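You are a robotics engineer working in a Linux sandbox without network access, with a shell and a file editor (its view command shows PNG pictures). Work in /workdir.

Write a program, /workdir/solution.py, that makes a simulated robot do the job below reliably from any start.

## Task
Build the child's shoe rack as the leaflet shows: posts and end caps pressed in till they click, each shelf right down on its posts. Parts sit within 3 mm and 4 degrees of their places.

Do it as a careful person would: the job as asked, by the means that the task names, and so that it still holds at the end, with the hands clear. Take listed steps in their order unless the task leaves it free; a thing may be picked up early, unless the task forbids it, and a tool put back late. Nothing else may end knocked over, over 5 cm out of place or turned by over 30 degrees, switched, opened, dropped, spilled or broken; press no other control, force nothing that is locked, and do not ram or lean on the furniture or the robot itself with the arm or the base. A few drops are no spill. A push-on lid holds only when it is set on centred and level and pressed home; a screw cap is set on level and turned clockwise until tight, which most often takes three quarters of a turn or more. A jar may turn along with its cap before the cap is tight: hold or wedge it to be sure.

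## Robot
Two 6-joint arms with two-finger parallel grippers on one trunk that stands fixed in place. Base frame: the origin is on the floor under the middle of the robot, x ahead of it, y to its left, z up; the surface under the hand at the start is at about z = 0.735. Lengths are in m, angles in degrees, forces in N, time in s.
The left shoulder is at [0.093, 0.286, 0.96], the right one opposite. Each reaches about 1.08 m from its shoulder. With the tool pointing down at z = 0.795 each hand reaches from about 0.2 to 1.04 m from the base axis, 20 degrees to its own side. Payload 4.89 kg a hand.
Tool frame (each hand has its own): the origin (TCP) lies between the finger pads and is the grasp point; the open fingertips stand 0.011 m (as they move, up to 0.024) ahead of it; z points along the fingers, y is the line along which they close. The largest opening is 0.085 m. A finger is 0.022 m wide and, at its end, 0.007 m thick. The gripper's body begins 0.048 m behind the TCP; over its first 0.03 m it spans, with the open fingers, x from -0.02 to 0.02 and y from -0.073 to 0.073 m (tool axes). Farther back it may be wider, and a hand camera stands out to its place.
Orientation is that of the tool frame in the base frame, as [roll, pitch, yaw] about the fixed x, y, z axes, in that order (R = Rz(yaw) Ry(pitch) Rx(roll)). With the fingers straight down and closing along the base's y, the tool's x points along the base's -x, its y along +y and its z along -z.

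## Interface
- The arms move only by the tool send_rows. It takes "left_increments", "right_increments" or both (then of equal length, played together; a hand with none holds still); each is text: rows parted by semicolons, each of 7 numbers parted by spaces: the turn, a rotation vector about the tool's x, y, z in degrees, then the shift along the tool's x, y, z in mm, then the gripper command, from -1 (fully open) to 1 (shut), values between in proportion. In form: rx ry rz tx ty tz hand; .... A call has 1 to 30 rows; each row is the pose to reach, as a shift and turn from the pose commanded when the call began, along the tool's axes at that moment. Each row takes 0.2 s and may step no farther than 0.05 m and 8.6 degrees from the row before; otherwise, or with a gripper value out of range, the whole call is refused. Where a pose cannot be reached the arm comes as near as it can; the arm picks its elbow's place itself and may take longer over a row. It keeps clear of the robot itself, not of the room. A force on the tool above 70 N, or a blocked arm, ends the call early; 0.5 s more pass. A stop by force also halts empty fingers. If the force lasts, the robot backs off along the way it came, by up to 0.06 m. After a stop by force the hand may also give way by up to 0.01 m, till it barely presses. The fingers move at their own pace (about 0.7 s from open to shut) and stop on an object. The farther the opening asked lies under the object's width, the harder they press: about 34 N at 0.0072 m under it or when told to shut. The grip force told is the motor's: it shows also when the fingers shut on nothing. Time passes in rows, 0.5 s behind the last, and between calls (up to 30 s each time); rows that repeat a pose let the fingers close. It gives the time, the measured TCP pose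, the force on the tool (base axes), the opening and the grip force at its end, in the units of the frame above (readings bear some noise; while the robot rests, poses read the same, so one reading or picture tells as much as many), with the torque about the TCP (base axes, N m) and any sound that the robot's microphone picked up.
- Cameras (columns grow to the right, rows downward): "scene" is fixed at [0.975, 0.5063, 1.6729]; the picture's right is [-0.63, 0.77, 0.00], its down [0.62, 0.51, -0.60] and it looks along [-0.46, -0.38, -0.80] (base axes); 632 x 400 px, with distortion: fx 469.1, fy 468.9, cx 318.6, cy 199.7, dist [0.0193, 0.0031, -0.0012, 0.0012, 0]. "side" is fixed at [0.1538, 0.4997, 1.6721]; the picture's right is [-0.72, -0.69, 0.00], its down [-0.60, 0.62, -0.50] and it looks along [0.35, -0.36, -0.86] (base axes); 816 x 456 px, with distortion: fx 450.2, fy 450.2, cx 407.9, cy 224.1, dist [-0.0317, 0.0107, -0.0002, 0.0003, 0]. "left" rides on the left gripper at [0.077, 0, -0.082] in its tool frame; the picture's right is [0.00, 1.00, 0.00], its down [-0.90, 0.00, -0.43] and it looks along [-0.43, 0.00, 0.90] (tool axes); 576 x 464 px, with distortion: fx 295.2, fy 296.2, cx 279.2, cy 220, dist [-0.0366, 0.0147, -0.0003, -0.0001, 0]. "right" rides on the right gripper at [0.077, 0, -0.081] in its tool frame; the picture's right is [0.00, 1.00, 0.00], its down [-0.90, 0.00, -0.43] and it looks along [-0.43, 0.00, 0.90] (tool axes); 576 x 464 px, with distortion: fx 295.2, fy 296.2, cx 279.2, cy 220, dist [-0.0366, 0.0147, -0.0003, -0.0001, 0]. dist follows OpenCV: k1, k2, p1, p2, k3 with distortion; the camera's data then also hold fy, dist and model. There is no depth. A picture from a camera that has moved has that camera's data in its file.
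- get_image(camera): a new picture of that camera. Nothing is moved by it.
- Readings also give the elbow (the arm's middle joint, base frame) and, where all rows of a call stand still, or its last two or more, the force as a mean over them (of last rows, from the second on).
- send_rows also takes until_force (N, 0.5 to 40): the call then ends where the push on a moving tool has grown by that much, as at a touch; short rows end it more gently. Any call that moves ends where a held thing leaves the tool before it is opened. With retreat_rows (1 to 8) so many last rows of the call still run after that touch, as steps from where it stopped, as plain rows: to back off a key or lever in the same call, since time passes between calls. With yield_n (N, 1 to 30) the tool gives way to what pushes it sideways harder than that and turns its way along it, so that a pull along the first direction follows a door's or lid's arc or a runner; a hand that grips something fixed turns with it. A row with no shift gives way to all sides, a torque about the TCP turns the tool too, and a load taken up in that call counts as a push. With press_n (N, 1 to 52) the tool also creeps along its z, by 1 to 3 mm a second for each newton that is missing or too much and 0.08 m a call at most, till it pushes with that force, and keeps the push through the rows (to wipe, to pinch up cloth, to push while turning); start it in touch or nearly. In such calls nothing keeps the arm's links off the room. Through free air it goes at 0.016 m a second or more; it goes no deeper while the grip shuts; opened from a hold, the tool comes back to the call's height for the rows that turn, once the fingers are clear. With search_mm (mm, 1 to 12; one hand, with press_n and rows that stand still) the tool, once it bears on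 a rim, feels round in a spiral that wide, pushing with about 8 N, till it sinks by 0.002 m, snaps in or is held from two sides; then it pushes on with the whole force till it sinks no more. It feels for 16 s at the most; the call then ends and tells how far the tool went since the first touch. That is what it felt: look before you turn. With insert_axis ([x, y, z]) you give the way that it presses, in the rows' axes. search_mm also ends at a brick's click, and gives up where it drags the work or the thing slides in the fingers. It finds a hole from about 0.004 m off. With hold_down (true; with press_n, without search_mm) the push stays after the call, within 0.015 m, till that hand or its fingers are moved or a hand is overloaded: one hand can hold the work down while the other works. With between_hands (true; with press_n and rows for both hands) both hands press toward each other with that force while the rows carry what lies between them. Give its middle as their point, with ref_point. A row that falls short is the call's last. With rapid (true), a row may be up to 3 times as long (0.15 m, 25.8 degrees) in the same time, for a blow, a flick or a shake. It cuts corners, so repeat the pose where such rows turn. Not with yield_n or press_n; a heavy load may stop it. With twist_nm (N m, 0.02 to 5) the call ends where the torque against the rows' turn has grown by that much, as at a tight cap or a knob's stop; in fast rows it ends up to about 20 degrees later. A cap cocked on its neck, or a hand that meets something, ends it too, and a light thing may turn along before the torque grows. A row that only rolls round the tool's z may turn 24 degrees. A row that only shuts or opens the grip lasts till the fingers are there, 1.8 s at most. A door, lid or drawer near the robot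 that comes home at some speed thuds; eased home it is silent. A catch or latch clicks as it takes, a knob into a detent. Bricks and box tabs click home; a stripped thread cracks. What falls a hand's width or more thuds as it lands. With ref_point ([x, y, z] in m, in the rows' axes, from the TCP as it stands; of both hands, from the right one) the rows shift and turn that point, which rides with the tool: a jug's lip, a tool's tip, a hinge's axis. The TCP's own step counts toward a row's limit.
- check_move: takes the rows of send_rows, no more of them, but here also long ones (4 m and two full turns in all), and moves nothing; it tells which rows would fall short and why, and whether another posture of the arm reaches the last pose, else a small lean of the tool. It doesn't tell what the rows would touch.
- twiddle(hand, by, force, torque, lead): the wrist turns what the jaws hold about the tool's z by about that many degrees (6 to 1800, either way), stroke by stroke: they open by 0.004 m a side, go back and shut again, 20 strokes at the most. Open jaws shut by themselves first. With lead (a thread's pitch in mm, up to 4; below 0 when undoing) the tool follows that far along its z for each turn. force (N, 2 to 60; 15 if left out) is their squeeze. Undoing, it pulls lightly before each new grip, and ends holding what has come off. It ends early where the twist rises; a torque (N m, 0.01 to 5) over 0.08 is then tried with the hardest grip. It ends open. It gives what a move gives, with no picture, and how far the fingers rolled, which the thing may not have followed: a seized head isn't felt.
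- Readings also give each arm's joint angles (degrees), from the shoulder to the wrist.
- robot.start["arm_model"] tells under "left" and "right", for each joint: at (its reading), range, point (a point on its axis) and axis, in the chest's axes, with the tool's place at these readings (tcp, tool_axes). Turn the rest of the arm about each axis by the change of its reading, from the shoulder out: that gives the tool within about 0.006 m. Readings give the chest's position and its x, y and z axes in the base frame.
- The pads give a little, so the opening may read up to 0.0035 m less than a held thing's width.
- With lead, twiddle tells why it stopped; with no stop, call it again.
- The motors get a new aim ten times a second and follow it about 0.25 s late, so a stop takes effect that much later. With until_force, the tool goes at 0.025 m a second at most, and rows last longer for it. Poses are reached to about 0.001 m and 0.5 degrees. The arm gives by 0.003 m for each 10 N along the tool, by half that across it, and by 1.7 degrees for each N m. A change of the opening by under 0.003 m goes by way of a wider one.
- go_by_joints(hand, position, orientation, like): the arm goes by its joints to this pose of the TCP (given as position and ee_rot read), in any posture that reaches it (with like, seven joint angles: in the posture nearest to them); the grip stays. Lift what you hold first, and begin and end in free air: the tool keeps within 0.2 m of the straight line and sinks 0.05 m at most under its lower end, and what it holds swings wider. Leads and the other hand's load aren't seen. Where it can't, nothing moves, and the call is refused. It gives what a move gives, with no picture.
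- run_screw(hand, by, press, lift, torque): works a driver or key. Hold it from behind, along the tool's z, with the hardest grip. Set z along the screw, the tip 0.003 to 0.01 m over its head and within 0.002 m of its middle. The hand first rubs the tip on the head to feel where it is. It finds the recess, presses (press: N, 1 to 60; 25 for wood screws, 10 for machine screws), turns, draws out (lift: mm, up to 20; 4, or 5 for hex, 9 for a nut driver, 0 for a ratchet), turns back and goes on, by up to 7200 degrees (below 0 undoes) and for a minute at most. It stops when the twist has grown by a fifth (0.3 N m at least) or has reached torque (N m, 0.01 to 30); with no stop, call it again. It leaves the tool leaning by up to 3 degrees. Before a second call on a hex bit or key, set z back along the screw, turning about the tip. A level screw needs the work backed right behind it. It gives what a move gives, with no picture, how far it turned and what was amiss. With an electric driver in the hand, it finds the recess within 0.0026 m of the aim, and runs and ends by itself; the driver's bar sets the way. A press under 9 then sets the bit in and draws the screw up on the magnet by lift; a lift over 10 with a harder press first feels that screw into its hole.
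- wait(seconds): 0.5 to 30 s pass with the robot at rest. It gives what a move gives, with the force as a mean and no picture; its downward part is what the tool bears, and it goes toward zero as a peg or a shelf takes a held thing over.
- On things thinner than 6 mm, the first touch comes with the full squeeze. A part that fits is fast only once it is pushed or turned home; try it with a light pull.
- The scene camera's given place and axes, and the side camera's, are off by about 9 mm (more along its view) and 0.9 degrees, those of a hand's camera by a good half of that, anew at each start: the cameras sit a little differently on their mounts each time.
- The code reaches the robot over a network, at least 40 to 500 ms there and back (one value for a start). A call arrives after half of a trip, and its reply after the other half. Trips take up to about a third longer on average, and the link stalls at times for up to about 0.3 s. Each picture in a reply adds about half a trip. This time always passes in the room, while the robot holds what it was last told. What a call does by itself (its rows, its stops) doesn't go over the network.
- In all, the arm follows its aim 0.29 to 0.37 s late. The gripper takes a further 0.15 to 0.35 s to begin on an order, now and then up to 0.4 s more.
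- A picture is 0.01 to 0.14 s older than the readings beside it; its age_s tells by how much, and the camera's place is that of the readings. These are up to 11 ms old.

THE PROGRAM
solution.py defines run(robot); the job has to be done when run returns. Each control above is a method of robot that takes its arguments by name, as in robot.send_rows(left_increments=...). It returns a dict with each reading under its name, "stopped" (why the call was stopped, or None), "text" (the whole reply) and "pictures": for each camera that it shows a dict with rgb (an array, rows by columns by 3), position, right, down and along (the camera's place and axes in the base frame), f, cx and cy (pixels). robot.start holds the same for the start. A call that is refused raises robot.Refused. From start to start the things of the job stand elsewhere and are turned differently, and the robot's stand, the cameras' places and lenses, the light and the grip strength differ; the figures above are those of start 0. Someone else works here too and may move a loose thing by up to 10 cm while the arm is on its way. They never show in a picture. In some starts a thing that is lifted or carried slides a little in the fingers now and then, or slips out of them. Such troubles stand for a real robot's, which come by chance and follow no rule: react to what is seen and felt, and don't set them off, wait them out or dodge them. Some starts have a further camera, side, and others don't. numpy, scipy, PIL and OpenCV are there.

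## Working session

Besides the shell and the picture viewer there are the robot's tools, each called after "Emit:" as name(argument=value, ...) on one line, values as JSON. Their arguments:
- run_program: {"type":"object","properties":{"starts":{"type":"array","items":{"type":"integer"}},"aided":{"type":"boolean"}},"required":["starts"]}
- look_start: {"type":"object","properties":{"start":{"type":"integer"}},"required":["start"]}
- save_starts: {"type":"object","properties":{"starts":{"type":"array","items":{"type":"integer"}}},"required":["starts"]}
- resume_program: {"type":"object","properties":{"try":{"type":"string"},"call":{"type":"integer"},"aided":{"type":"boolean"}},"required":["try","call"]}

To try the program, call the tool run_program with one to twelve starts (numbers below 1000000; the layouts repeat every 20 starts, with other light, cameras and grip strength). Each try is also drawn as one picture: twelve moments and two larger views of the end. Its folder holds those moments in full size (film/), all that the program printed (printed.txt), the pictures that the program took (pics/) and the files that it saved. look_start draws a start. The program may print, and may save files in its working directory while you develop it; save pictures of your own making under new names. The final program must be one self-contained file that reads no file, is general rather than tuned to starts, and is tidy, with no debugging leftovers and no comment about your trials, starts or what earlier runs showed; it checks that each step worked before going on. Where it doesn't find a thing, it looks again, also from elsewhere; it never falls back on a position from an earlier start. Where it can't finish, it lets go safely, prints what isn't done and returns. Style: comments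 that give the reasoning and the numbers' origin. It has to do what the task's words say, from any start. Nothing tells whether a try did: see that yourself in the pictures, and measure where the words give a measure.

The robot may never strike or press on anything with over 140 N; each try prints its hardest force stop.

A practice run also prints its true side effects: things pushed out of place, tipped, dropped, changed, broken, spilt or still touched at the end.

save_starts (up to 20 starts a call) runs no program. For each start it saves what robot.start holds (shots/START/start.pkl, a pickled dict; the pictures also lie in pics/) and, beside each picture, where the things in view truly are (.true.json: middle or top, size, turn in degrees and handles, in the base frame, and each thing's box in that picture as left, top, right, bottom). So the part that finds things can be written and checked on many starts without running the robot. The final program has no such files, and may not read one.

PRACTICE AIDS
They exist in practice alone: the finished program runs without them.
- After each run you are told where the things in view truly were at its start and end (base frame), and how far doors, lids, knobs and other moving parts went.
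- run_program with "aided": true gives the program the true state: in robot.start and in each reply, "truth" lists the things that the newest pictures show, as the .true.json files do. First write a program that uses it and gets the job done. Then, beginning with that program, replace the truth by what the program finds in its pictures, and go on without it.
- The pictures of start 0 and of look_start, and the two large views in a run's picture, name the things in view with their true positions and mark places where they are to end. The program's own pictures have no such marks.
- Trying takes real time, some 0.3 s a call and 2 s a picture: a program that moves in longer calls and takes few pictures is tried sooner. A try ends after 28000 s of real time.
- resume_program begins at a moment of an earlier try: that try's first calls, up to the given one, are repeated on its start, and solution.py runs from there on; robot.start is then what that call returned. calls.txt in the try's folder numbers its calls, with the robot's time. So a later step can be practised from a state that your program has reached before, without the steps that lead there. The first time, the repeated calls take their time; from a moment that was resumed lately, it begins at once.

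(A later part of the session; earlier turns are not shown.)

```bash
cd /workdir && ls && wc -l src/*.py && cat build.py && cat src/a_parts.py
```

```text
aided1.py
ba0.py
build.py
core.py
lib0.py
mont.py
pics
runs
shots
solution.py
src
start0
tmp
  206 src/a_parts.py
  415 src/b_vision.py
  187 src/c_motion.py
   95 src/d_grasps.py
  698 src/e_task.py
   85 src/z_dev.py
   24 src/z_drop.py
   27 src/z_slip.py
 1737 total
import sys,glob
parts=sorted(glob.glob('/workdir/src/[a-y]_*.py'))
core=''.join(open(f).read() for f in parts)
open('/workdir/core.py','w').write(core)
if len(sys.argv)>1:
    extra=''.join('\n\n'+open('/workdir/src/'+f+'.py').read() for f in sys.argv[1:] if f!='final')
    open('/workdir/solution.py','w').write(core+extra)
"""Build the child's shoe rack: blue shelf, four posts, yellow shelf, four posts,
red shelf, four end caps, in the order that the leaflet shows.

Everything is measured with the hand cameras, by laying the outlines of the parts'
models on the edges in the pictures. Each part is looked at before it is grasped,
again in the fingers, and again over its place; a click, the depth reached and a
last look tell whether it is home. A part that has fallen is searched for, set
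upright and fitted like any other.

Lengths are in m, angles in degrees, forces in N. A pose is a 4 x 4 matrix.
"""
import itertools

import cv2
import numpy as np
from numpy.linalg import inv, norm
from scipy.ndimage import map_coordinates
from scipy.spatial import ConvexHull, cKDTree
from scipy.spatial.distance import cdist
from scipy.spatial.transform import Rotation

# ------------------------------------------------------------------ poses

UP = np.array([0.0, 0.0, 1.0])


def frame(place=(0, 0, 0), axes=np.eye(3)):
    pose = np.eye(4)
    pose[:3, :3], pose[:3, 3] = axes, place
    return pose


def apply(pose, points):
    return np.asarray(points, float) @ pose[:3, :3].T + pose[:3, 3]


def shifted(pose, by):
    return frame(by) @ pose


def twist(six):
    """The pose for a shift and a rotation vector (in radians)."""
    return frame(six[:3], cv2.Rodrigues(np.array(six[3:6], float))[0])


def turn(order, angles):
    return Rotation.from_euler(order, angles, degrees=True).as_matrix()


def rotvec(axes):
    return Rotation.from_matrix(axes).as_rotvec()


def down(yaw=0.0, pitch=0.0, roll=0.0):
    """Tool axes, fingers down, camera on the robot's side; pitch < 0 leans the wrist that way."""
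    return turn('xyz', [roll, pitch, yaw]) @ np.diag([-1.0, 1.0, -1.0])


def swing(start, end):
    """The shortest rotation that takes one unit vector to another."""
    axis = np.cross(start, end)
    angle = np.arctan2(norm(axis), np.dot(start, end))
    return Rotation.from_rotvec(axis / max(norm(axis), 1e-12) * angle).as_matrix()


def tilt(pose):
    return np.degrees(np.arccos(np.clip(pose[2, 2], -1, 1)))


def heading(pose):
    return np.degrees(np.arctan2(pose[1, 0], pose[0, 0]))


def levelled(pose):
    """A shelf's pose made level; it is the same after half a turn, so its x is taken to point ahead."""
    return frame(pose[:3, 3], turn('z', (heading(pose) + 90) % 180 - 90))


def between(start, end, stride, angle=7.5):
    """Poses after start, up to end, at most stride and angle apart (a row may turn 8.6)."""
    shift, spin = end[:3, 3] - start[:3, 3], rotvec(start[:3, :3].T @ end[:3, :3])
    count = int(max(norm(shift) / stride, np.degrees(norm(spin)) / angle)) + 1
    return [shifted(start @ twist([0, 0, 0, *spin * k / count]), shift * k / count)
            for k in range(1, count + 1)]


# ------------------------------------------------------------------ the parts
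# Sizes are those of the kit, measured from calibrated pictures. A shelf's origin is
# its middle, with x along the slats; that of a peg (post or cap) is the middle of
# its foot, with z along it.

TABLE = 0.735                 # given as approximate; the true height is measured
BOARD = 0.008                 # thickness of the work board that the kit lies on
SHELVES = ('blue', 'yellow', 'red')   # bottom to top, as on the leaflet
PEGS = ('post', 'post', 'cap')        # what goes into the sockets of each
CORNERS = [np.array([x, y, 0.0]) for x in (0.096, -0.096) for y in (-0.121, 0.121)]
RIM = 0.018                   # a socket's mouth above and below the shelf's middle
DEPTH = 0.016                 # how far a peg goes into a socket
SLAT_TOP = 0.0113
SLAT_PITCH = 0.041
COUNT = {'post': 8, 'cap': 4}
LENGTH = {'post': 0.14, 'cap': 0.0295}
WIDTH = {'post': 0.019, 'cap': 0.028, 'shelf': 0.018}   # where the fingers take hold
STOREY = LENGTH['post'] + 2 * (RIM - DEPTH)
BLOCK_FLOOR = 0.004           # a post in its wooden block stands this far above the board


def lathe(profile, at=(0, 0, 0)):
    """Corners of a body of revolution with a profile of (radius, height) pairs."""
    angle = np.linspace(0, 2 * np.pi, 32, endpoint=False)
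    return np.vstack([np.c_[r * np.cos(angle), r * np.sin(angle), np.full(32, z)]
                      for r, z in profile]) + at


def bar(middle, half, bevel=0.001):
    """Corners of a box with bevelled edges."""
    signs = np.array(list(itertools.product((-1, 1), repeat=3)))
    return np.vstack([middle + signs * (half - bevel * (1 - axis)) for axis in np.eye(3)])


# Each solid is a list of convex pieces.
SOLID = {
    'shelf': [bar((0, SLAT_PITCH * k, 0.0062), (0.096, 0.0089, 0.0051)) for k in range(-2, 3)]
    + [bar((0.096 * s, 0, 0.0032), (0.0029, 0.110, 0.0096)) for s in (-1, 1)]
    + [bar((0, 0.121 * s, 0.0032), (0.085, 0.0029, 0.0096)) for s in (-1, 1)]
    + [lathe([(0.0128, -RIM), (0.0138, -0.017), (0.0138, 0.017), (0.0128, RIM)], corner)
       for corner in CORNERS],
    'post': [lathe([(0.008, 0), (0.0095, 0.0015), (0.0095, 0.1385), (0.008, 0.14)])],
    'cap': [lathe([(0.0085, 0), (0.0095, 0.001), (0.0095, 0.0155)]),
            lathe([(0.014, 0.0155), (0.014, 0.0256), (0.010, 0.0295)])],
    'block': [bar((0, 0, 0.011), (0.025, 0.105, 0.011))],
}
# The leaflet is an A3 card that leans back by 28.5 degrees; its origin is the middle of its foot.
CARD = [np.array([(x, y, z) for x, z in ((0, 0.002), (0.142, 0.263)) for y in (-0.21, 0.21)])]
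BORES = [lathe([(0.0098, 0.0155)], corner) for corner in CORNERS]   # below the chamfer
POST_TOP = [lathe([(0.0078, 0.14)])]                                # the tube's dark inside


def filled(pieces, spacing=0.004):
    """Points that fill a solid, for the checks of clearance."""
    points = []
    for piece in pieces:
        grid = np.array(list(itertools.product(*[
            np.linspace(low, high, int((high - low) / spacing) + 2)
            for low, high in zip(piece.min(0), piece.max(0))])))
        faces = ConvexHull(piece).equations
        points.append(grid[(grid @ faces[:, :3].T + faces[:, 3]).max(1) < 0.001])
    return np.vstack(points)


CLOUD = {kind: filled(pieces) for kind, pieces in SOLID.items()}


class Part:
    """A post, cap, shelf (named by its colour) or block, and where it is believed to be."""

    def __init__(self, name, pose):
        self.name, self.pose = name, pose
        self.kind = 'shelf' if name in SHELVES else name

    @property
    def middle(self):
        return apply(self.pose, UP * LENGTH.get(self.kind, 0) / 2)

    @property
    def fallen(self):
        return tilt(self.pose) > (2 if self.kind == 'shelf' else 12)


def peg_pose(kind, middle, axis):
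    """A peg is round, so its y may be taken level. Nearly on end, it stands on that end."""
    lean, bearing = np.degrees([np.arccos(np.clip(axis[2], -1, 1)), np.arctan2(axis[1], axis[0])])
    axes = turn('yz', [lean, bearing] if 12 < lean < 168 else [180 * (lean > 90), 0])
    return frame(middle - axes[:, 2] * LENGTH[kind] / 2, axes)


def finger_balls(opening):
    """Balls (x, y, z, radius) in the tool frame that cover the fingers and their links.

    A fingertip rides on a link 0.05715 long, so it moves ahead as the grip closes:
    from 0.011 to 0.024 before the TCP, as the robot's description says.
    """
    y = max(opening, 0) / 2
    z = np.sqrt(0.05715 ** 2 - (y - 0.0048) ** 2) - 0.0766
    swung = np.arcsin(0.0376 / 0.05715) - np.arcsin((y - 0.0048) / 0.05715) - 0.12
    knee = (0.0306 + 0.0317 * np.cos(swung), 0.0317 * np.sin(swung) - 0.083)
    links = [  # the two ends (y, z), half the thickness, half the width along x
        ((y + 0.0035, z + 0.041), (y + 0.0035, z + 0.008), 0.0035, 0.011),
        ((y + 0.008, z + 0.024), (y + 0.011, z + 0.002), 0.005, 0.008),
        ((y + 0.010, z), (y + 0.026, z - 0.0065), 0.007, 0.0135),
        ((y + 0.026, z - 0.0065), knee, 0.007, 0.0135),
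        ((y + 0.008, z), (0.0127, -0.0766), 0.007, 0.0195),
        (knee, (0.0306, -0.083), 0.007, 0.0135),
        ((0.005, -0.059), (0.02, -0.059), 0.011, 0.022)]
    return np.array([
        (x, side * u, v, radius)
        for start, end, radius, half in links
        for u, v in np.linspace(start, end, int(norm(np.subtract(start, end)) / radius / 1.2) + 2)
        for x in np.linspace(radius - half, half - radius, int(1.5 * (half / radius - 1)) + 2)
        for side in (-1, 1)])


# The rest of the hand, with about 0.005 to spare: its body up to the flange, the
# camera on its stalk, and the box opposite the camera.
HAND_BALLS = np.array([(0, 0, z, 0.046) for z in (-0.1, -0.13, -0.16, -0.19)] + [
    (0.08, 0, -0.095, 0.03), (0.05, 0, -0.11, 0.025), (-0.045, 0, -0.095, 0.03)])
```

```bash
cd /workdir && cat src/b_vision.py
```

```text
# ------------------------------------------------------------------ seeing

# Colours are told by ratios of the channels, which hardly change with the light.
# Each shelf has weights for log R, G, B and a bound between it and the wood.
HUE = {'blue': ((-1, 0, 1), 0.25), 'red': ((1, -1, 0), 0.52), 'yellow': ((-1, 2, -1), 0.42)}
CELL = 0.002                  # a pixel of the plan views that are searched


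def cue_of(colours, cue):
    """How much colours look like a shelf's plastic, a white cap or a dark hole."""
    logs = np.log(colours + 8)
    if cue in HUE:
        return logs @ np.float32(HUE[cue][0])
    if cue == 'white':
        return 1.2 * logs.min(-1) - logs.max(-1)
    return -logs.max(-1)


def sample(image, pixels, order=1):
    return map_coordinates(image, [pixels[..., 1], pixels[..., 0]], order=order, mode='nearest')


def camera_pose(picture):
    axes = np.array([picture['right'], picture['down'], picture['along']]).T
    return frame(picture['position'], Rotation.from_matrix(axes).as_matrix())


class View:
    """A hand camera's picture, undistorted, with its pose and what the fingers hide."""

    def __init__(self, picture, mount, error, opening):
        self.lens = np.array([[picture['f'], 0, picture['cx']],
                              [0, picture['fy'], picture['cy']], [0, 0, 1]])
        size = picture['rgb'].shape[1::-1]
        maps = cv2.initUndistortRectifyMap(self.lens, np.array(picture['dist'], float), None,
                                           self.lens, size, cv2.CV_32FC1)
        rgb = cv2.remap(picture['rgb'], *maps, cv2.INTER_CUBIC, borderMode=cv2.BORDER_REPLICATE)
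        self.rgb = cv2.GaussianBlur(rgb.astype(np.float32), (0, 0), 0.6)
        self.told = camera_pose(picture)
        self.tool = self.told @ inv(mount)
        self.correct(error)
        self.hidden = np.ones(size[::-1], np.uint8)
        self.hidden[3:-3, 3:-3] = 0
        balls = finger_balls(opening)
        spots = apply(self.eye @ self.tool, balls[:, :3])
        for depth, (u, v), radius in zip(spots[:, 2], self.pixels(spots), balls[:, 3]):
            if depth > 0.015:
                cv2.circle(self.hidden, (int(u), int(v)), int(picture['f'] * radius / depth + 3), 1, -1)

    def correct(self, error):
        """Allow for how the camera sits on its mount; eye takes the base frame to its own."""
        self.eye = inv(self.told @ twist(error))
        self.place = inv(self.eye)[:3, 3]

    def pixels(self, points):
        return (points @ self.lens.T)[..., :2] / np.maximum(points[..., 2:], 1e-3)

    def hull(self, points):
        """Pixels of a convex piece's corners, and the indices of those on its outline."""
        pixels = self.pixels(points)
        return pixels, cv2.convexHull(pixels.astype(np.float32), returnPoints=False)[:, 0]

    def cover(self, mask, pieces, seen_as):
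        """Paint into mask what these pieces, at that pose before the camera, cover."""
        for piece in pieces:
            points = apply(seen_as, piece)
            if points[:, 2].min() > 0.01:
                pixels, rim = self.hull(points)
                cv2.fillConvexPoly(mask, np.int32(pixels[rim] * 16), 1, shift=4)
        return mask

    def plan(self, image, corner, size):
        """An image of this view as a map of the level plane through corner; NaN if unseen."""
        cells = frame(corner) @ np.array([[0, CELL, 0], [CELL, 0, 0], [0, 0, 0], [0, 0, 1]])
        image = np.where(self.hidden, np.nan, image).astype(np.float32)
        return cv2.warpPerspective(image, self.lens @ (self.eye @ cells)[:3], size[::-1],
                                   flags=cv2.INTER_LINEAR | cv2.WARP_INVERSE_MAP, borderValue=np.nan)


def outline(view, pieces, seen_as, spacing=4):
    """Model points, about spacing pixels apart, on the visible outline, and its normals."""
    points, normals = [np.zeros((0, 3))], [np.zeros((0, 2))]
    for piece in pieces:
        seen = apply(seen_as, piece)
        if seen[:, 2].min() < 0.01:
            continue
        pixels, a = view.hull(seen)
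        b = np.roll(a, -1)
        side = pixels[b] - pixels[a]
        length = norm(side, axis=1) + 1e-9
        ends = np.cumsum(length)
        way = np.linspace(0, ends[-1], int(np.clip(ends[-1] / spacing, 16, 400)), endpoint=False)
        k = np.searchsorted(ends, way, 'right')
        share = 1 - (ends[k] - way) / length[k]
        share *= seen[a[k], 2] / (share * seen[a[k], 2] + (1 - share) * seen[b[k], 2])  # perspective
        points.append(piece[a[k]] + (piece[b[k]] - piece[a[k]]) * share[:, None])
        normals.append(side[k, ::-1] * (1, -1) / length[k, None])
    points, normals = np.vstack(points), np.vstack(normals)
    pixels = view.pixels(apply(seen_as, points))
    covered = view.cover(view.hidden.copy(), pieces, seen_as)
    lost = (sample(view.hidden, pixels, 0) | sample(covered, pixels + 2.5 * normals, 0)
            | sample(covered, pixels + 4 * normals, 0))
    return points[lost == 0], normals[lost == 0]


def edges(view, pixels, normals, cue, reach):
    """For each pixel the offset along its normal of the best edge within reach, and its strength.

    The cue chooses the edge (with 'any', every change of colour counts). Its exact place
    comes from the plain colours, since a logarithm would draw it to the darker side.
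    """
    offsets = np.arange(-reach - 1.5, reach + 1.6, 0.5)
    line = pixels[:, None] + normals[:, None] * offsets[:, None]
    colours = np.stack([sample(view.rgb[..., c], line) for c in range(3)], -1)
    if cue == 'any':
        slope = norm(np.gradient(np.log(colours + 8), 0.5, axis=1), axis=2) / np.sqrt(3)
    else:
        slope = -np.gradient(cue_of(colours, cue), 0.5, axis=1)
    best = 3 + (slope * np.exp(-0.2 * (offsets / reach) ** 2))[:, 3:-3].argmax(1)
    row, near = np.arange(len(pixels)), best[:, None] + np.arange(-3, 4)
    strength = slope[row, best] * (slope[row, best] > 0.97 * slope[row[:, None], near].max(1))
    weight = np.einsum('ijc,ic->ij', np.gradient(colours, axis=1)[row[:, None], near],
                       colours[row, best + 3] - colours[row, best - 3])
    weight = np.maximum(weight - 0.4 * weight.max(1, keepdims=True), 0) + 1e-9
    return (weight * offsets[near]).sum(1) / weight.sum(1), strength


FAINT = 0.02   # the least change of a cue per pixel that is an edge and not grain


def match(view, pieces, cue, seen_as, reach):
    """Outline points with their normals, and the pixels and strengths of the edges found."""
    points, normals = outline(view, pieces, seen_as, 4 if cue in HUE else 2)
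    seen = apply(seen_as, points)
    if cue == 'bore':   # beyond some 42 degrees the near rim hides the chamfer's edge
        open_to_view = -seen @ seen_as[:3, 2] > 0.74 * norm(seen, axis=1)
        points, normals, seen = points[open_to_view], normals[open_to_view], seen[open_to_view]
    pixels = view.pixels(seen)
    offset, strength = edges(view, pixels, normals, cue, reach)
    return points, normals, pixels + normals * offset[:, None], strength


def track(sights, spread, reaches):
    """Find the numbers x that lay the outlines on the pictures' edges (robust Gauss-Newton).

    A sight is (view, pieces, cue, pose before the camera as a function of x). x is expected
    within spread of zero; the search reaches fewer pixels each round. Also gives, for each
    sight, how many outline points lie within a pixel of an edge and how many are visible.
    """
    x, prior = np.zeros(len(spread)), np.array(spread, float) ** -2

    def misses(x):
        return [np.sum((view.pixels(apply(seen_as(x), points)) - goal) * normals, 1)[strength > FAINT]
                for (view, _, _, seen_as), (points, normals, goal, strength) in zip(sights, found)]

    for reach in reaches:
        found = [match(view, pieces, cue, seen_as(x), reach) for view, pieces, cue, seen_as in sights]
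        for _ in range(3):
            miss = np.concatenate(misses(x))
            slopes = np.stack([(np.concatenate(misses(x + nudge * 1e-5)) - miss) / 1e-5
                               for nudge in np.eye(len(x))], 1)
            weighted = slopes.T / (1 + (4 * miss / reach) ** 2)
            x = x - np.linalg.solve(weighted @ slopes + np.diag(prior), weighted @ miss + prior * x)
    return x, np.array([(np.sum(abs(miss) < 1), len(f[0])) for miss, f in zip(misses(x), found)])


def marks(part, free=range(4)):
    """What is looked for of a part: (pieces, cue) pairs. free names a shelf's empty sockets."""
    if part.kind == 'shelf':
        return [(SOLID['shelf'], part.name), ([BORES[k] for k in free], 'bore')]
    if part.kind == 'cap':
        return [(SOLID['cap'], 'white')]
    return [(POST_TOP, 'dark'), (SOLID['post'], 'any')]


def fit(views, looks, pose, spread, pivot=None, reaches=(7, 4, 2)):
    """Refine a pose; gives it and the share of the first mark's outline that the pictures bear out.

    spread says how far it may shift (m) along and turn (degrees) about the axes of pivot.
    """
    pivot = frame(pose[:3, 3]) if pivot is None else pivot
    rest = inv(pivot) @ pose
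    sights = [(view, pieces, cue, lambda x, start=view.eye @ pivot: start @ twist(x) @ rest)
              for pieces, cue in looks for view in views]
    x, tally = track(sights, np.r_[spread[:3], np.radians(spread[3:])], reaches)
    hits, visible = tally[:len(views)].sum(0)
    return pivot @ twist(x) @ rest, hits / max(visible, 16)


def outline_score(views, looks, pose, reach=1.5):
    """How clear the edges are within reach of the outline."""
    strengths = [match(view, pieces, cue, view.eye @ pose, reach)[3] for pieces, cue in looks for view in views]
    return np.mean([np.sqrt(np.maximum(s, 0)).sum() / (len(s) + 10) for s in strengths])


def likeliest(views, looks, poses, reach=1.5):
    return max(poses, key=lambda pose: outline_score(views, looks, pose, reach))


def window(middle, half):
    """Corner and size in cells of a plan view that reaches half (x, y) round middle."""
    return np.array(middle) - (*half, 0), tuple(int(2 * h / CELL) for h in half)


def search_shelf(view, colour, middle, half=(0.45, 0.7)):
    """The level pose, at the height of middle, at which a shelf best explains its colour."""
    corner, size = window(middle + UP * SLAT_TOP / 2, half)
    plan = np.nan_to_num(view.plan(np.sign(cue_of(view.rgb, colour) - HUE[colour][1]), corner, size))
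    plan = cv2.resize(plan, None, fx=0.5, fy=0.5, interpolation=cv2.INTER_AREA)
    best = (-np.inf, None)
    for yaw in range(-90, 90, 3):
        # +1 on the plastic, a little below 0 in the gaps and round the shelf.
        pattern = np.zeros((101, 101), np.float32)
        for pieces, value in (([bar((0, 0, 0), (0.125, 0.15, 0.01))], -0.7), (SOLID['shelf'], 1)):
            for piece in pieces:
                cells = (piece @ turn('z', yaw).T)[:, 1::-1] / (2 * CELL) + 50
                cv2.fillConvexPoly(pattern, cv2.convexHull(np.int32(cells * 16)), value, shift=4)
        score = cv2.filter2D(plan, -1, pattern, borderType=cv2.BORDER_CONSTANT)
        cell = np.array(np.unravel_index(score.argmax(), score.shape))
        if score.max() > best[0]:
            place = [*(corner[:2] + (2 * cell + 0.5) * CELL), middle[2]]
            best = (score.max(), frame(place, turn('z', yaw)))
    return best[1]


def search_leaflet(views, near):
    """The pose of the white card on the table near this one: its foot's line first, then its ends."""
    looks, found = [(CARD, 'white')], []
    poses = [near @ frame((ahead / 100, 0, 0), turn('z', yaw)) for ahead in range(-5, 6) for yaw in range(-18, 19, 2)]
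    for pose in sorted(poses, key=lambda pose: -outline_score(views, looks, pose, 4))[:5]:
        pose = likeliest(views, looks + [(CARD, 'any')], [pose @ frame((0, aside / 200, 0)) for aside in range(-32, 33)], 3)
        found.append(fit(views, looks, pose, (0.005, 0.005, 0.0001, 0.001, 0.001, 1), reaches=(5, 3, 2)))
    return max(found, key=lambda one: one[1])[0]


def peaks(score, corner, least, apart):
    """(score, place) of the summits of a plan of scores, best first."""
    score = np.nan_to_num(score, nan=-9).astype(np.float32)
    cells = np.argwhere((score > least) & (score == cv2.dilate(score, np.ones((int(apart / CELL) | 1,) * 2))))
    return sorted(((score[i, j], corner + (i * CELL, j * CELL, 0)) for i, j in cells), key=lambda p: -p[0])


def raised(plan, view, corner, rise):
    """A view's plan as it would be for things that lie higher than corner by rise."""
    scale, nadir = 1 - rise / (view.place[2] - corner[2]), (view.place - corner)[1::-1] / CELL
    return cv2.warpAffine(plan, np.c_[np.eye(2) * scale, nadir * (1 - scale)], plan.shape[::-1])


def agreed(scores):
    """The mean of the best few views' scores: in the others something may be in the way."""
    return np.sort(np.nan_to_num(scores), 0)[-max(2, min(4, len(scores) // 2)):].mean(0)


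def spot_scores(view, kind, corner, size):
    """How much each cell stands out from all round it as a post's dark top or a white cap."""
    logs = np.log(view.rgb + 8)
    light = logs.max(-1) - np.median(logs.max(-1)[view.hidden == 0])
    colour = np.ptp(logs, axis=-1)   # below 0.3 for grey under any colour cast; wood has 0.35 and more
    if kind == 'post':
        image, wrong, radii = -light - colour / 2, (light > -0.4) | (colour > 0.4), (0.004, 0.011)
    else:
        image, wrong, radii = cue_of(view.rgb, 'white'), (light < 0) | (colour > 0.35), (0.006, 0.024)
    plan, compass = view.plan(image, corner, size), np.arange(8) * np.pi / 4
    inside, outside = [
        np.sort([np.roll(plan, cells, (0, 1)) for cells in
                 np.rint(np.c_[np.cos(compass), np.sin(compass)] * radius / CELL).astype(int)], 0)
        for radius in radii]
    return (inside[1] - outside[-3]) * (1 - view.plan(wrong, corner, size))


def find_spots(views, kind, middle, span):
    """(score, place) of spots, from the height of middle up by span, that several views agree on."""
    corner, size = window(middle, (0.45, 0.64))
    plans = [np.nan_to_num(spot_scores(view, kind, corner, size)).clip(0, 0.6) for view in views]
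    return [spot for rise in np.arange(0, span, 0.004) for spot in peaks(
        agreed([raised(plan, view, corner, rise) for plan, view in zip(plans, views)]), corner + UP * rise, 0.17, 0.02)]


def clearest(views, looks, pose, count=4):
    """The views that bear out the most of an outline."""
    return sorted(views, key=lambda view: -outline_score([view], looks, pose, 2))[:count]


# A cap rests on its foot, on its crown, on the side of its head, or on the rims of head and foot.
CAP_RESTS = [np.eye(3), turn('y', 180)] + [turn('yz', [lean, yaw]) for lean in (74, 90) for yaw in range(0, 360, 30)]


def fit_cap(views, middle, gap):
    """The pose of a cap that lies anyhow about this place, and the share of its outline that is seen.

    From above, one on its head looks like an upright one that lies lower. gap tells how far points
    are from all else: the cap has to rest on something.
    """
    looks, fits = [(SOLID['cap'], 'white')], []
    for rests in (CAP_RESTS[:1], CAP_RESTS[1:2], CAP_RESTS[2:]):
        pose = likeliest(views, looks, [frame(middle - axes[:, 2] * 0.018 + UP * rise, axes)
                                        for axes in rests for rise in (-0.006, 0)], 3)
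        pose, share = fit(views, looks, pose, (0.003, 0.003, 0.003, 4, 4, 15), frame(middle), (4, 3, 2))
        afloat = max(abs(gap(apply(pose, CLOUD['cap']))) - 0.003, 0)
        fits.append((outline_score(views, looks, pose, 1) + share / 2 - 20 * afloat, pose, share))
    return max(fits, key=lambda found: found[0])[1:]


class Rods:
    """Finds posts that lie or lean anyhow, as two straight edges with grey steel between.

    A rod is a row of six numbers: its middle and its direction.
    """

    def __init__(self, views, floor, ignored):
        self.views, self.floor, self.maps = views, floor, []
        for view in views:
            logs = np.log(view.rgb + 8)
            down_, right = np.gradient(logs, axis=(0, 1))
            light = logs.sum(-1)
            logs -= np.median(logs[light > np.percentile(light, 80)], 0)   # the table, under this light
            grey = np.clip(3 - np.ptp(logs, axis=-1) / 0.12, 0, 1) * np.clip(logs.mean(-1) / 0.3 + 2.5, 0, 1)
            tensor = [(a * b).mean(-1) for a, b in ((right, right), (right, down_), (down_, down_))]
            blind = cv2.dilate(view.cover(view.hidden.copy(), ignored, view.eye), np.ones((3, 3)))
            self.maps.append(np.dstack([*tensor, grey]) * (1 - blind[..., None]))

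    def score_in(self, k, rods):
        """From 0 to 1: both sides are edges all along, and neither goes on beyond the ends."""
        view = self.views[k]
        stations = np.r_[np.linspace(-0.065, 0.065, 14), -0.09, -0.078, 0.078, 0.09][:, None]
        way = rods[:, None, 3:] @ view.eye[:3, :3].T
        axis = apply(view.eye, rods[:, None, :3]) + stations * way
        across = np.cross(way, axis)
        across *= WIDTH['post'] / 2 / norm(across, axis=-1, keepdims=True)
        pixels = np.float32(view.pixels(axis + across * np.array([-1, 1, 0])[:, None, None, None]))
        run = pixels[2, :, 13] - pixels[2, :, 0]
        c, s = (run / (norm(run, axis=1, keepdims=True) + 1e-6)).T[..., None]
        xx, xy, yy, grey = np.moveaxis([cv2.remap(self.maps[k], p, None, cv2.INTER_LINEAR) for p in pixels], -1, 0)
        along = np.maximum(c * c * xx + 2 * c * s * xy + s * s * yy, 0)
        edge = np.maximum(np.sqrt(np.maximum(xx + yy - along, 0)) - 2 * np.sqrt(along), 0)[:2]
        edge /= edge + 0.03
        sides = np.sqrt(edge[..., :14].mean(-1).prod(0)) * grey[2, :, :14].mean(-1)
        beyond = (edge[..., 14:].min(0) * grey[2, :, 14:]).reshape(-1, 2, 2).mean(-1).max(-1)
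        return sides - 0.5 * beyond

    def score(self, rods):
        lowest = rods[:, 2] - abs(rods[:, 5]) * LENGTH['post'] / 2
        return agreed([self.score_in(k, rods) for k in range(len(self.views))]) - 30 * np.maximum(self.floor + 0.007 - lowest, 0)

    def seeds(self, k, height):
        """Level rods at that height through the grey pixels at which edges run one way, best first."""
        view = self.views[k]
        xx, xy, yy, _ = np.moveaxis(cv2.GaussianBlur(self.maps[k], (0, 0), 4), -1, 0)
        clear = np.hypot(xx - yy, 2 * xy) > 0.5 * (xx + yy) + 1e-4
        v, u = np.nonzero(clear & (self.maps[k][..., 3] > 0.5))
        v, u = [a[:: len(a) // 20000 + 1] for a in (v, u)]
        angle = np.arctan2(2 * xy, xx - yy)[v, u] / 2
        rays = np.array([np.c_[u - step * np.sin(angle), v + step * np.cos(angle), np.ones(len(u))] for step in (0, 5)])
        rays = rays @ inv(view.lens).T @ view.eye[:3, :3]
        here, ahead = view.place + rays * (height - view.place[2]) / rays[..., 2:]
        rods = np.c_[here, (ahead - here) / norm(ahead - here, axis=1, keepdims=True)]
        score = self.score_in(k, rods)
        return rods[np.argsort(-score)[:np.sum(score > 0.2)]]

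    def refine(self, rod, eye):
        """Climb to the best rod near by. Seen from eye it hardly changes: mostly its depth and slope do."""
        chance = np.random.default_rng(0)
        for size in (1, 1, 0.6, 0.4, 0.3, 0.2, 0.1):
            sight = (rod[:3] - eye) / norm(rod[:3] - eye)
            side = np.cross(sight, rod[3:])
            steps = np.array([np.r_[0.02 * sight, 0, 0, 0], np.r_[0.012 * rod[3:], 0, 0, 0], np.r_[0.001 * side, 0, 0, 0],
                              np.r_[0, 0, 0, 0.3 * sight], np.r_[0, 0, 0, 0.02 * side]])
            rods = np.vstack([rod, rod + chance.normal(0, size, (300, 5)) @ steps])
            rods[:, 3:] /= norm(rods[:, 3:], axis=1, keepdims=True)
            rod = rods[self.score(rods).argmax()]
        return rod

    def find(self, height, possible):
        """The best few rods of each view; possible tells for places whether a post may lie there."""
        found = []
        for k, view in enumerate(self.views):
            rods = self.seeds(k, height)
            rods = rods[possible(rods[:, :3])]
            for _ in range(4):
                if len(rods):
                    found.append(self.refine(rods[0], view.place))
                    rods = rods[norm(rods[:, :3] - rods[0, :3], axis=1) > 0.04]
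        return found


def search_fallen_shelf(views, colour, near):
    """The pose, level or not, at which a shelf best explains its colour in several views.

    Many poses are tried at random, and the better ones varied less and less, on ever sharper masks.
    """
    grid = np.array(list(itertools.product(np.arange(-0.126, 0.13, 0.015), np.arange(-15, 16) * 0.01025, [0.006])))
    plastic = cKDTree(CLOUD['shelf']).query(grid)[0] < 0.003
    weights = np.where(plastic, 1 / plastic.sum(), -1 / (~plastic).sum())
    masks = [np.float32(cue_of(view.rgb, colour) > HUE[colour][1]) * (1 - view.hidden) for view in views]
    chance, found = np.random.default_rng(0), []
    for yaw in range(0, 180, 30):
        poses = np.array([frame(near, turn('z', yaw))] * 12)
        for size in np.geomspace(1, 0.015, 16):
            changes = chance.normal(0, size, (40 * len(poses), 6)) * (0.08, 0.08, 0.08, 0.4, 0.4, 0.2)
            poses = np.repeat(poses, 40, 0)
            changes[::40] = 0
            poses[:, :3, :3] = Rotation.from_rotvec(changes[:, 3:]).as_matrix() @ poses[:, :3, :3]
            poses[:, :3, 3] += changes[:, :3]
            score = 0
            for view, mask in zip(views, masks):
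                seen = view.eye @ poses
                pixels = view.pixels(grid @ seen[:, :3, :3].transpose(0, 2, 1) + seen[:, None, :3, 3])
                blurred = cv2.GaussianBlur(mask, (0, 0), 1 + 14 * size)
                score = score + cv2.remap(blurred, np.float32(pixels), None, cv2.INTER_LINEAR) @ weights
            poses = poses[np.argsort(-score)[:12]]
        found.append((score.max(), poses[0]))
    best = max(found, key=lambda one: one[0])[1]
    return best if best[2, 2] > 0 else best @ frame((0, 0, 0.012), turn('x', 180))
```

```bash
cd /workdir && cat src/c_motion.py src/d_grasps.py
```

```text
# ------------------------------------------------------------------ moving

OPEN = 0.085
SLOW = 0.003    # m a row (0.015 m/s) where a touch is expected
CARRY = 0.02    # m a row (0.1 m/s) with a part in the fingers
WRIST = 0.242   # from the TCP back to where the last two joints' axes cross
# Degrees kept from the two ends of each joint's range; the third joint is fixed. The arm's model
# is good to 0.006, and an elbow bent by 25 degrees stays 0.02 short of the full reach.
JOINT_SPARE = np.array([(6, 6, 0, 23, 6, 6, 6), (-6, -6, 0, -6, -6, -6, -6)])


class Trouble(Exception):
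    """A step did not work; the text says what was seen or felt."""


class Arm:
    """One arm with its camera, and the part (load) that it holds at the pose grip."""

    def __init__(self, robot, name):
        self.robot, self.name, self.side = robot, name, 1 if name == 'left' else -1
        self.width, self.load, self.grip, self.sounds = OPEN, None, None, ''
        self.model = {key: np.array(value, float) for key, value in robot.start['arm_model'][name].items()}
        self.chest = frame(robot.start['chest position'], np.array(robot.start['chest axes']).T)
        self.read(robot.start)
        self.mount = inv(self.pose) @ camera_pose(robot.start['pictures'][name])
        self.camera_error = np.zeros(6)

    def read(self, reply):
        self.pose = frame(reply[self.name + '_position'], turn('xyz', reply[self.name + '_ee_rot']))
        self.joints = np.array(reply[self.name + '_joint angles'], float)
        self.tool_in_model = inv(self.links(self.joints)[-1]) @ self.pose   # so that it is exact right here
        self.opening = reply[self.name + '_opening']
        self.sounds += str(reply.get('heard') or '')
        if self.load and self.opening < 0.012:   # every part is 0.018 or more across
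            name, self.load = self.load.name, None
            raise Trouble(f'the {name} has left the fingers')

    def look(self):
        reply = self.robot.get_image(camera=self.name)
        self.sounds += str(reply.get('heard') or '')
        view = View(reply['pictures'][self.name], self.mount, self.camera_error, self.opening)
        self.pose = view.tool   # newer and finer than the last reading
        return view

    def rows(self, poses):
        """Rows from the measured pose: the commanded one isn't told, and the two drift apart."""
        steps = [inv(self.pose) @ pose for pose in poses]
        return {self.name + '_increments': '; '.join(
            ' '.join('%.3f' % number for number in
                     (*np.degrees(rotvec(step[:3, :3])), *step[:3, 3] * 1000, 1 - 2 * self.width / OPEN))
            for step in steps)}

    def move(self, *goals, stride=0.04, **guard):
        """Go through the goals in straight lines; False if the robot stopped on the way."""
        poses = [pose for start, end in zip((self.pose, *goals), goals) for pose in between(start, end, stride)]
        for first in range(0, len(poses), 30):
            reply = self.robot.send_rows(**self.rows(poses[first:first + 30]), **guard)
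            self.read(reply)
            if reply['stopped']:
                return False
        return True

    def rise(self, by, stride=CARRY):
        self.move(shifted(self.pose, UP * by), stride=stride)

    def set_fingers(self, width):
        self.width = width
        self.move(self.pose)

    def settle(self, goal, points=((0, 0, 0),), within=0.0006):
        """Bring these points of the tool frame to where goal has them.

        A move ends a millimetre and half a degree off, so what is left is asked for again.
        """
        for attempt in range(6):
            miss = apply(goal, points) - apply(self.pose, points)
            if norm(miss[:, :2], axis=1).max() < within and abs(miss[:, 2].mean()) < 0.0015:
                return
            with_turn = attempt == 0 or (len(points) > 1 and attempt < 3)
            self.move(goal if with_turn else shifted(self.pose, 0.8 * miss.mean(0)), stride=CARRY / 2)

    def links(self, joints):
        """For each joint, the pose that takes the arm's model to where that link now is."""
        poses = [self.chest]
        for angle, axis, point in zip(np.radians(joints - self.model['at']), self.model['axis'], self.model['point']):
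            poses.append(poses[-1] @ frame(point) @ twist([0, 0, 0, *axis * angle]) @ frame(-point))
        return np.array(poses[1:])

    def joint_points(self, links):
        return np.einsum('kij,kj->ki', links[:, :3, :3], self.model['point']) + links[:, :3, 3]

    def solve(self, goal, joints):
        """Joint angles for a pose, in the posture of the given ones; None if out of reach."""
        low, high = self.model['range'].T + JOINT_SPARE
        low, high = np.minimum(low, self.joints - 1), np.maximum(high, self.joints + 1)
        for _ in range(30):
            links = self.links(joints)
            tool = links[-1] @ self.tool_in_model
            miss = np.r_[goal[:3, 3] - tool[:3, 3], rotvec(goal[:3, :3] @ tool[:3, :3].T)]
            if norm(miss) < 0.002:
                return joints if np.all((joints >= low) & (joints <= high)) else None
            axes = np.einsum('kij,kj->ki', links[:, :3, :3], self.model['axis'])
            slopes = np.c_[np.cross(axes, tool[:3, 3] - self.joint_points(links)), axes]
            change = slopes @ np.linalg.solve(slopes.T @ slopes + 1e-4 * np.eye(6), miss)
            joints = joints + np.degrees(change) * min(1, 0.3 / abs(change).max())
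        return None

    def body_balls(self, pose, joints):
        """Balls that cover the forearm, the wrist's housings and the hand without its fingers."""
        elbow, first, second = self.joint_points(self.links(joints))[3:6]
        wrist = apply(pose, (0, 0, -WRIST))
        return np.vstack([np.c_[np.linspace(elbow, first, 6), np.full(6, 0.06)],
                          np.c_[[second, (first + second) / 2, (second + wrist) / 2, wrist], np.full(4, 0.065)],
                          np.c_[apply(pose, HAND_BALLS[:, :3]), HAND_BALLS[:, 3]]])


# The workplace, in the layout's frame: on the table, under the middle of the bottom
# shelf's place, x away from the robot.
BOARD_AREA = np.array([(-0.23, -0.45), (0.12, 0.45)])
BLOCKS_AHEAD = 0.073
LEAFLET_AHEAD = 0.184         # give or take some centimetres; it is measured
TABLE_EDGE = -0.25
WALL = 0.594                  # on the left


def from_leaflet(leaflet, points):
    """Distance from a wedge that holds the card and the stand behind it."""
    x, y, z = apply(inv(leaflet), points).T
    return np.max([0.477 * z - 0.879 * x - 0.001, abs(y) - 0.225, z - 0.27], 0)


def on_board(points):
    return np.all((points[..., :2] > BOARD_AREA[0]) & (points[..., :2] < BOARD_AREA[1]), -1)


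class Room:
    """All that an arm must keep clear of: workplace, parts and the other arm."""

    def __init__(self, layout, leaflet, parts, other_arm):
        self.to_layout, self.leaflet = inv(layout), leaflet
        self.tree = cKDTree(np.vstack([np.zeros((1, 3))] + [apply(part.pose, CLOUD[part.kind]) for part in parts]),
                            balanced_tree=False)
        self.other = other_arm.body_balls(other_arm.pose, other_arm.joints)

    def gap(self, points, radii=0.0):
        """The least room, up to some centimetres, between these balls and anything else."""
        local = apply(self.to_layout, points)
        other = norm(points[:, None] - self.other[:, :3], axis=2) - self.other[:, 3] - 0.03
        return np.min(np.min([local[:, 2] - BOARD * on_board(local), WALL - local[:, 1],
                              self.tree.query(points, distance_upper_bound=np.max(radii) + 0.06)[0],
                              from_leaflet(self.leaflet, points), other.min(1)], 0) - radii)

    def allows(self, arm, poses, margin, width, load=None, joints=None):
        """The joint angles at the last pose if all can be reached with margin to spare, else None.

        load: points in the tool frame that are carried along.
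        """
        hand, joints = np.vstack([finger_balls(width), HAND_BALLS]), arm.joints if joints is None else joints
        for pose in poses:
            if self.gap(apply(pose, hand[:, :3]), hand[:, 3]) < margin:
                return None
            if load is not None and self.gap(apply(pose, load)) < margin:
                return None
        for pose in poses:
            joints = arm.solve(pose, joints)
            if joints is None:
                return None
            body = arm.body_balls(pose, joints)
            if self.gap(body[:, :3], body[:, 3]) < margin:
                return None
        return joints

    def route(self, arm, goal, width):
        """Corners of the lowest clear way to goal: up as far as needed, across, and down."""
        load = None
        if arm.load:
            cloud = CLOUD[arm.load.kind]
            load = apply(arm.grip, cloud[::max(1, len(cloud) // 500)])
        lowest = min(arm.pose[2, 3], goal[2, 3])
        for height in np.arange(lowest, max(lowest + 0.01, TABLE + 0.56), 0.02):
            up, over = [shifted(pose, UP * max(0, height - pose[2, 3])) for pose in (arm.pose, goal)]
            joints = self.allows(arm, [up] + between(up, over, 0.025), 0.015, width, load)
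            if joints is not None and self.allows(arm, between(over, goal, 0.02), 0.0, width, load, joints) is not None:
                return [corner for corner, end in ((up, arm.pose), (over, goal)) if corner[2, 3] > end[2, 3]] + [goal]
        return None


# ------------------------------------------------------------------ grasps

# The point of each part that the fingers take, and how far before the TCP it then lies.
# A post is held 0.015 under its top, so that the finger links pass over its neighbours;
# a cap by the very tips, which must not reach below its head; a shelf by its middle slat.
HOLD = {'post': (0.125, 0.0), 'cap': (0.0205, 0.02), 'shelf': (0.0062, 0.006)}
# A fallen peg leaves less room under it, and may be free to grasp only elsewhere along it.
FALLEN_HOLDS = {'post': list(itertools.product((0.12, 0.1, 0.075), (0.008, 0.018, 0.0225))),
                'cap': [(0.0205, 0.016), (0.0205, 0.02)]}
STEM_HOLD = (0.007, 0.021)    # for a cap that stands on its crown
# A fallen shelf may have a post sticking through it, and be free only on another slat or aside.
SHELF_HOLDS = list(itertools.product((0, -0.025, 0.025, -0.05, 0.05), SLAT_PITCH * np.arange(-2, 3), [0]))
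STANDOFF = 0.05               # height over the grasp from which a part is looked at
APPROACH_WIDTH = {'post': 0.036, 'cap': 0.04, 'shelf': 0.029}


def grasp_of(height, ahead, axes):
    return frame(UP * height - axes[:, 2] * ahead, axes)


def grasps(part, in_passing):
    """(pose of the part, pose of the hand in its frame), the handiest first.

    in_passing: the part is only to be moved to a free place, so a worse hold will do.
    The pads always close square to a peg. The hand's slant to a fallen peg is how far it will
    lean when the peg stands again, so a small slant counts as much as a small lean now.
    """
    def strain(pose, grasp):
        hand = pose @ grasp
        lean, slant = 180 - tilt(hand), 180 - tilt(grasp)
        yaw = abs(np.degrees(np.arctan2(hand[0, 1], hand[1, 1])))
        if lean > 61:
            return np.inf
        if part.kind == 'shelf':   # off its middle, its weight tries to turn it in the fingers
            return lean + slant + 0.3 * yaw + 1000 * norm(grasp[:2, 3])
        if not part.fallen:
            return 3 * lean + yaw + 30 * max(0, hand[0, 2] * -3)
        return (1.5 * slant + lean + 0.2 * yaw + 200 * abs(hand[2, 1])
                + 1000 * abs(norm(grasp[:3, 3] - UP * HOLD[part.kind][0])))

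    poses = [part.pose]
    if part.kind == 'shelf':
        holds, slants = (SHELF_HOLDS, (0, 20, -20)) if in_passing else ([(0, 0, 0)], [0])
        choices = [shifted(grasp_of(*HOLD['shelf'], down(yaw, slant)), hold)
                   for hold in holds for yaw in (0, 180) for slant in slants]
    else:
        holds, slants = [HOLD[part.kind]], (0, 15, 25, 35)
        if part.fallen:
            holds, slants = FALLEN_HOLDS[part.kind], (0, 20, 35, 45, 55, 70, 90, 110, 135, 155, 180)
            if part.kind == 'post':   # its two ends are alike
                poses.append(peg_pose('post', part.middle, -part.pose[:3, 2]))
                slants = slants[:7]
            elif tilt(part.pose) > 135:
                holds = [STEM_HOLD]
        choices = [grasp_of(*hold, turn('yz', [-slant, spin]) @ down(flip)) for slant in slants
                   for spin in range(0, 360, 15) for flip in (0, 180)[:1 + (0 < slant < 180)] for hold in holds]
    ranked = sorted(((strain(*pair), pair) for pair in itertools.product(poses, choices)), key=lambda one: one[0])
    return [pair for cost, pair in ranked if cost < np.inf]


def ways_back(part, hand):
    """Shifts from a grasp to where the hand can come down from above.

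    A shelf's narrow gaps are entered square; a fallen peg may lie under an edge of the rack.
    """
    if part.kind == 'shelf' or not part.fallen:
        return [part.pose[:3, 2] * STANDOFF]
    return [UP * STANDOFF] + [-hand[:3, 2] * by for by in (0.06, 0.12, 0.18)]


def centred(grip, grasp, kind):
    """Where the pads put a part as they close: parallel to them, and midway as was planned."""
    if kind == 'shelf':
        axes = swing(grip[:3, 1], (0, np.sign(grip[1, 1]), 0)) @ grip[:3, :3]
    else:
        axes = swing(grip[:3, 2], grip[:3, 2] * (1, 0, 1) / norm(grip[::2, 2])) @ grip[:3, :3]
    return frame(apply(grip, grasp[:3, 3]) * (1, 0, 1) - axes @ grasp[:3, 3], axes)


def carrying_poses(kind, pose, hand, seat):
    """Poses, the least turned first, in which a hand that holds a part at pose would have it at seat."""
    if kind == 'shelf':
        ends = [seat @ frame(axes=turn('z', 180 * (pose[:3, 0] @ seat[:3, 0] < 0)))]
    else:   # a peg may end turned any way about the vertical
        ends = [frame(seat[:3, 3], turn('z', spin) @ swing(pose[:3, 2], seat[:3, 2]) @ pose[:3, :3])
                for spin in sorted(range(-150, 181, 30), key=abs)]
    return [end @ inv(pose) @ hand for end in ends]


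def moved(before, after, kind):
    """How far the part's outermost points lie apart in two poses."""
    points = CORNERS if kind == 'shelf' else [UP * 0, UP * LENGTH[kind]]
    return norm(apply(before, points) - apply(after, points), axis=1).max()
```

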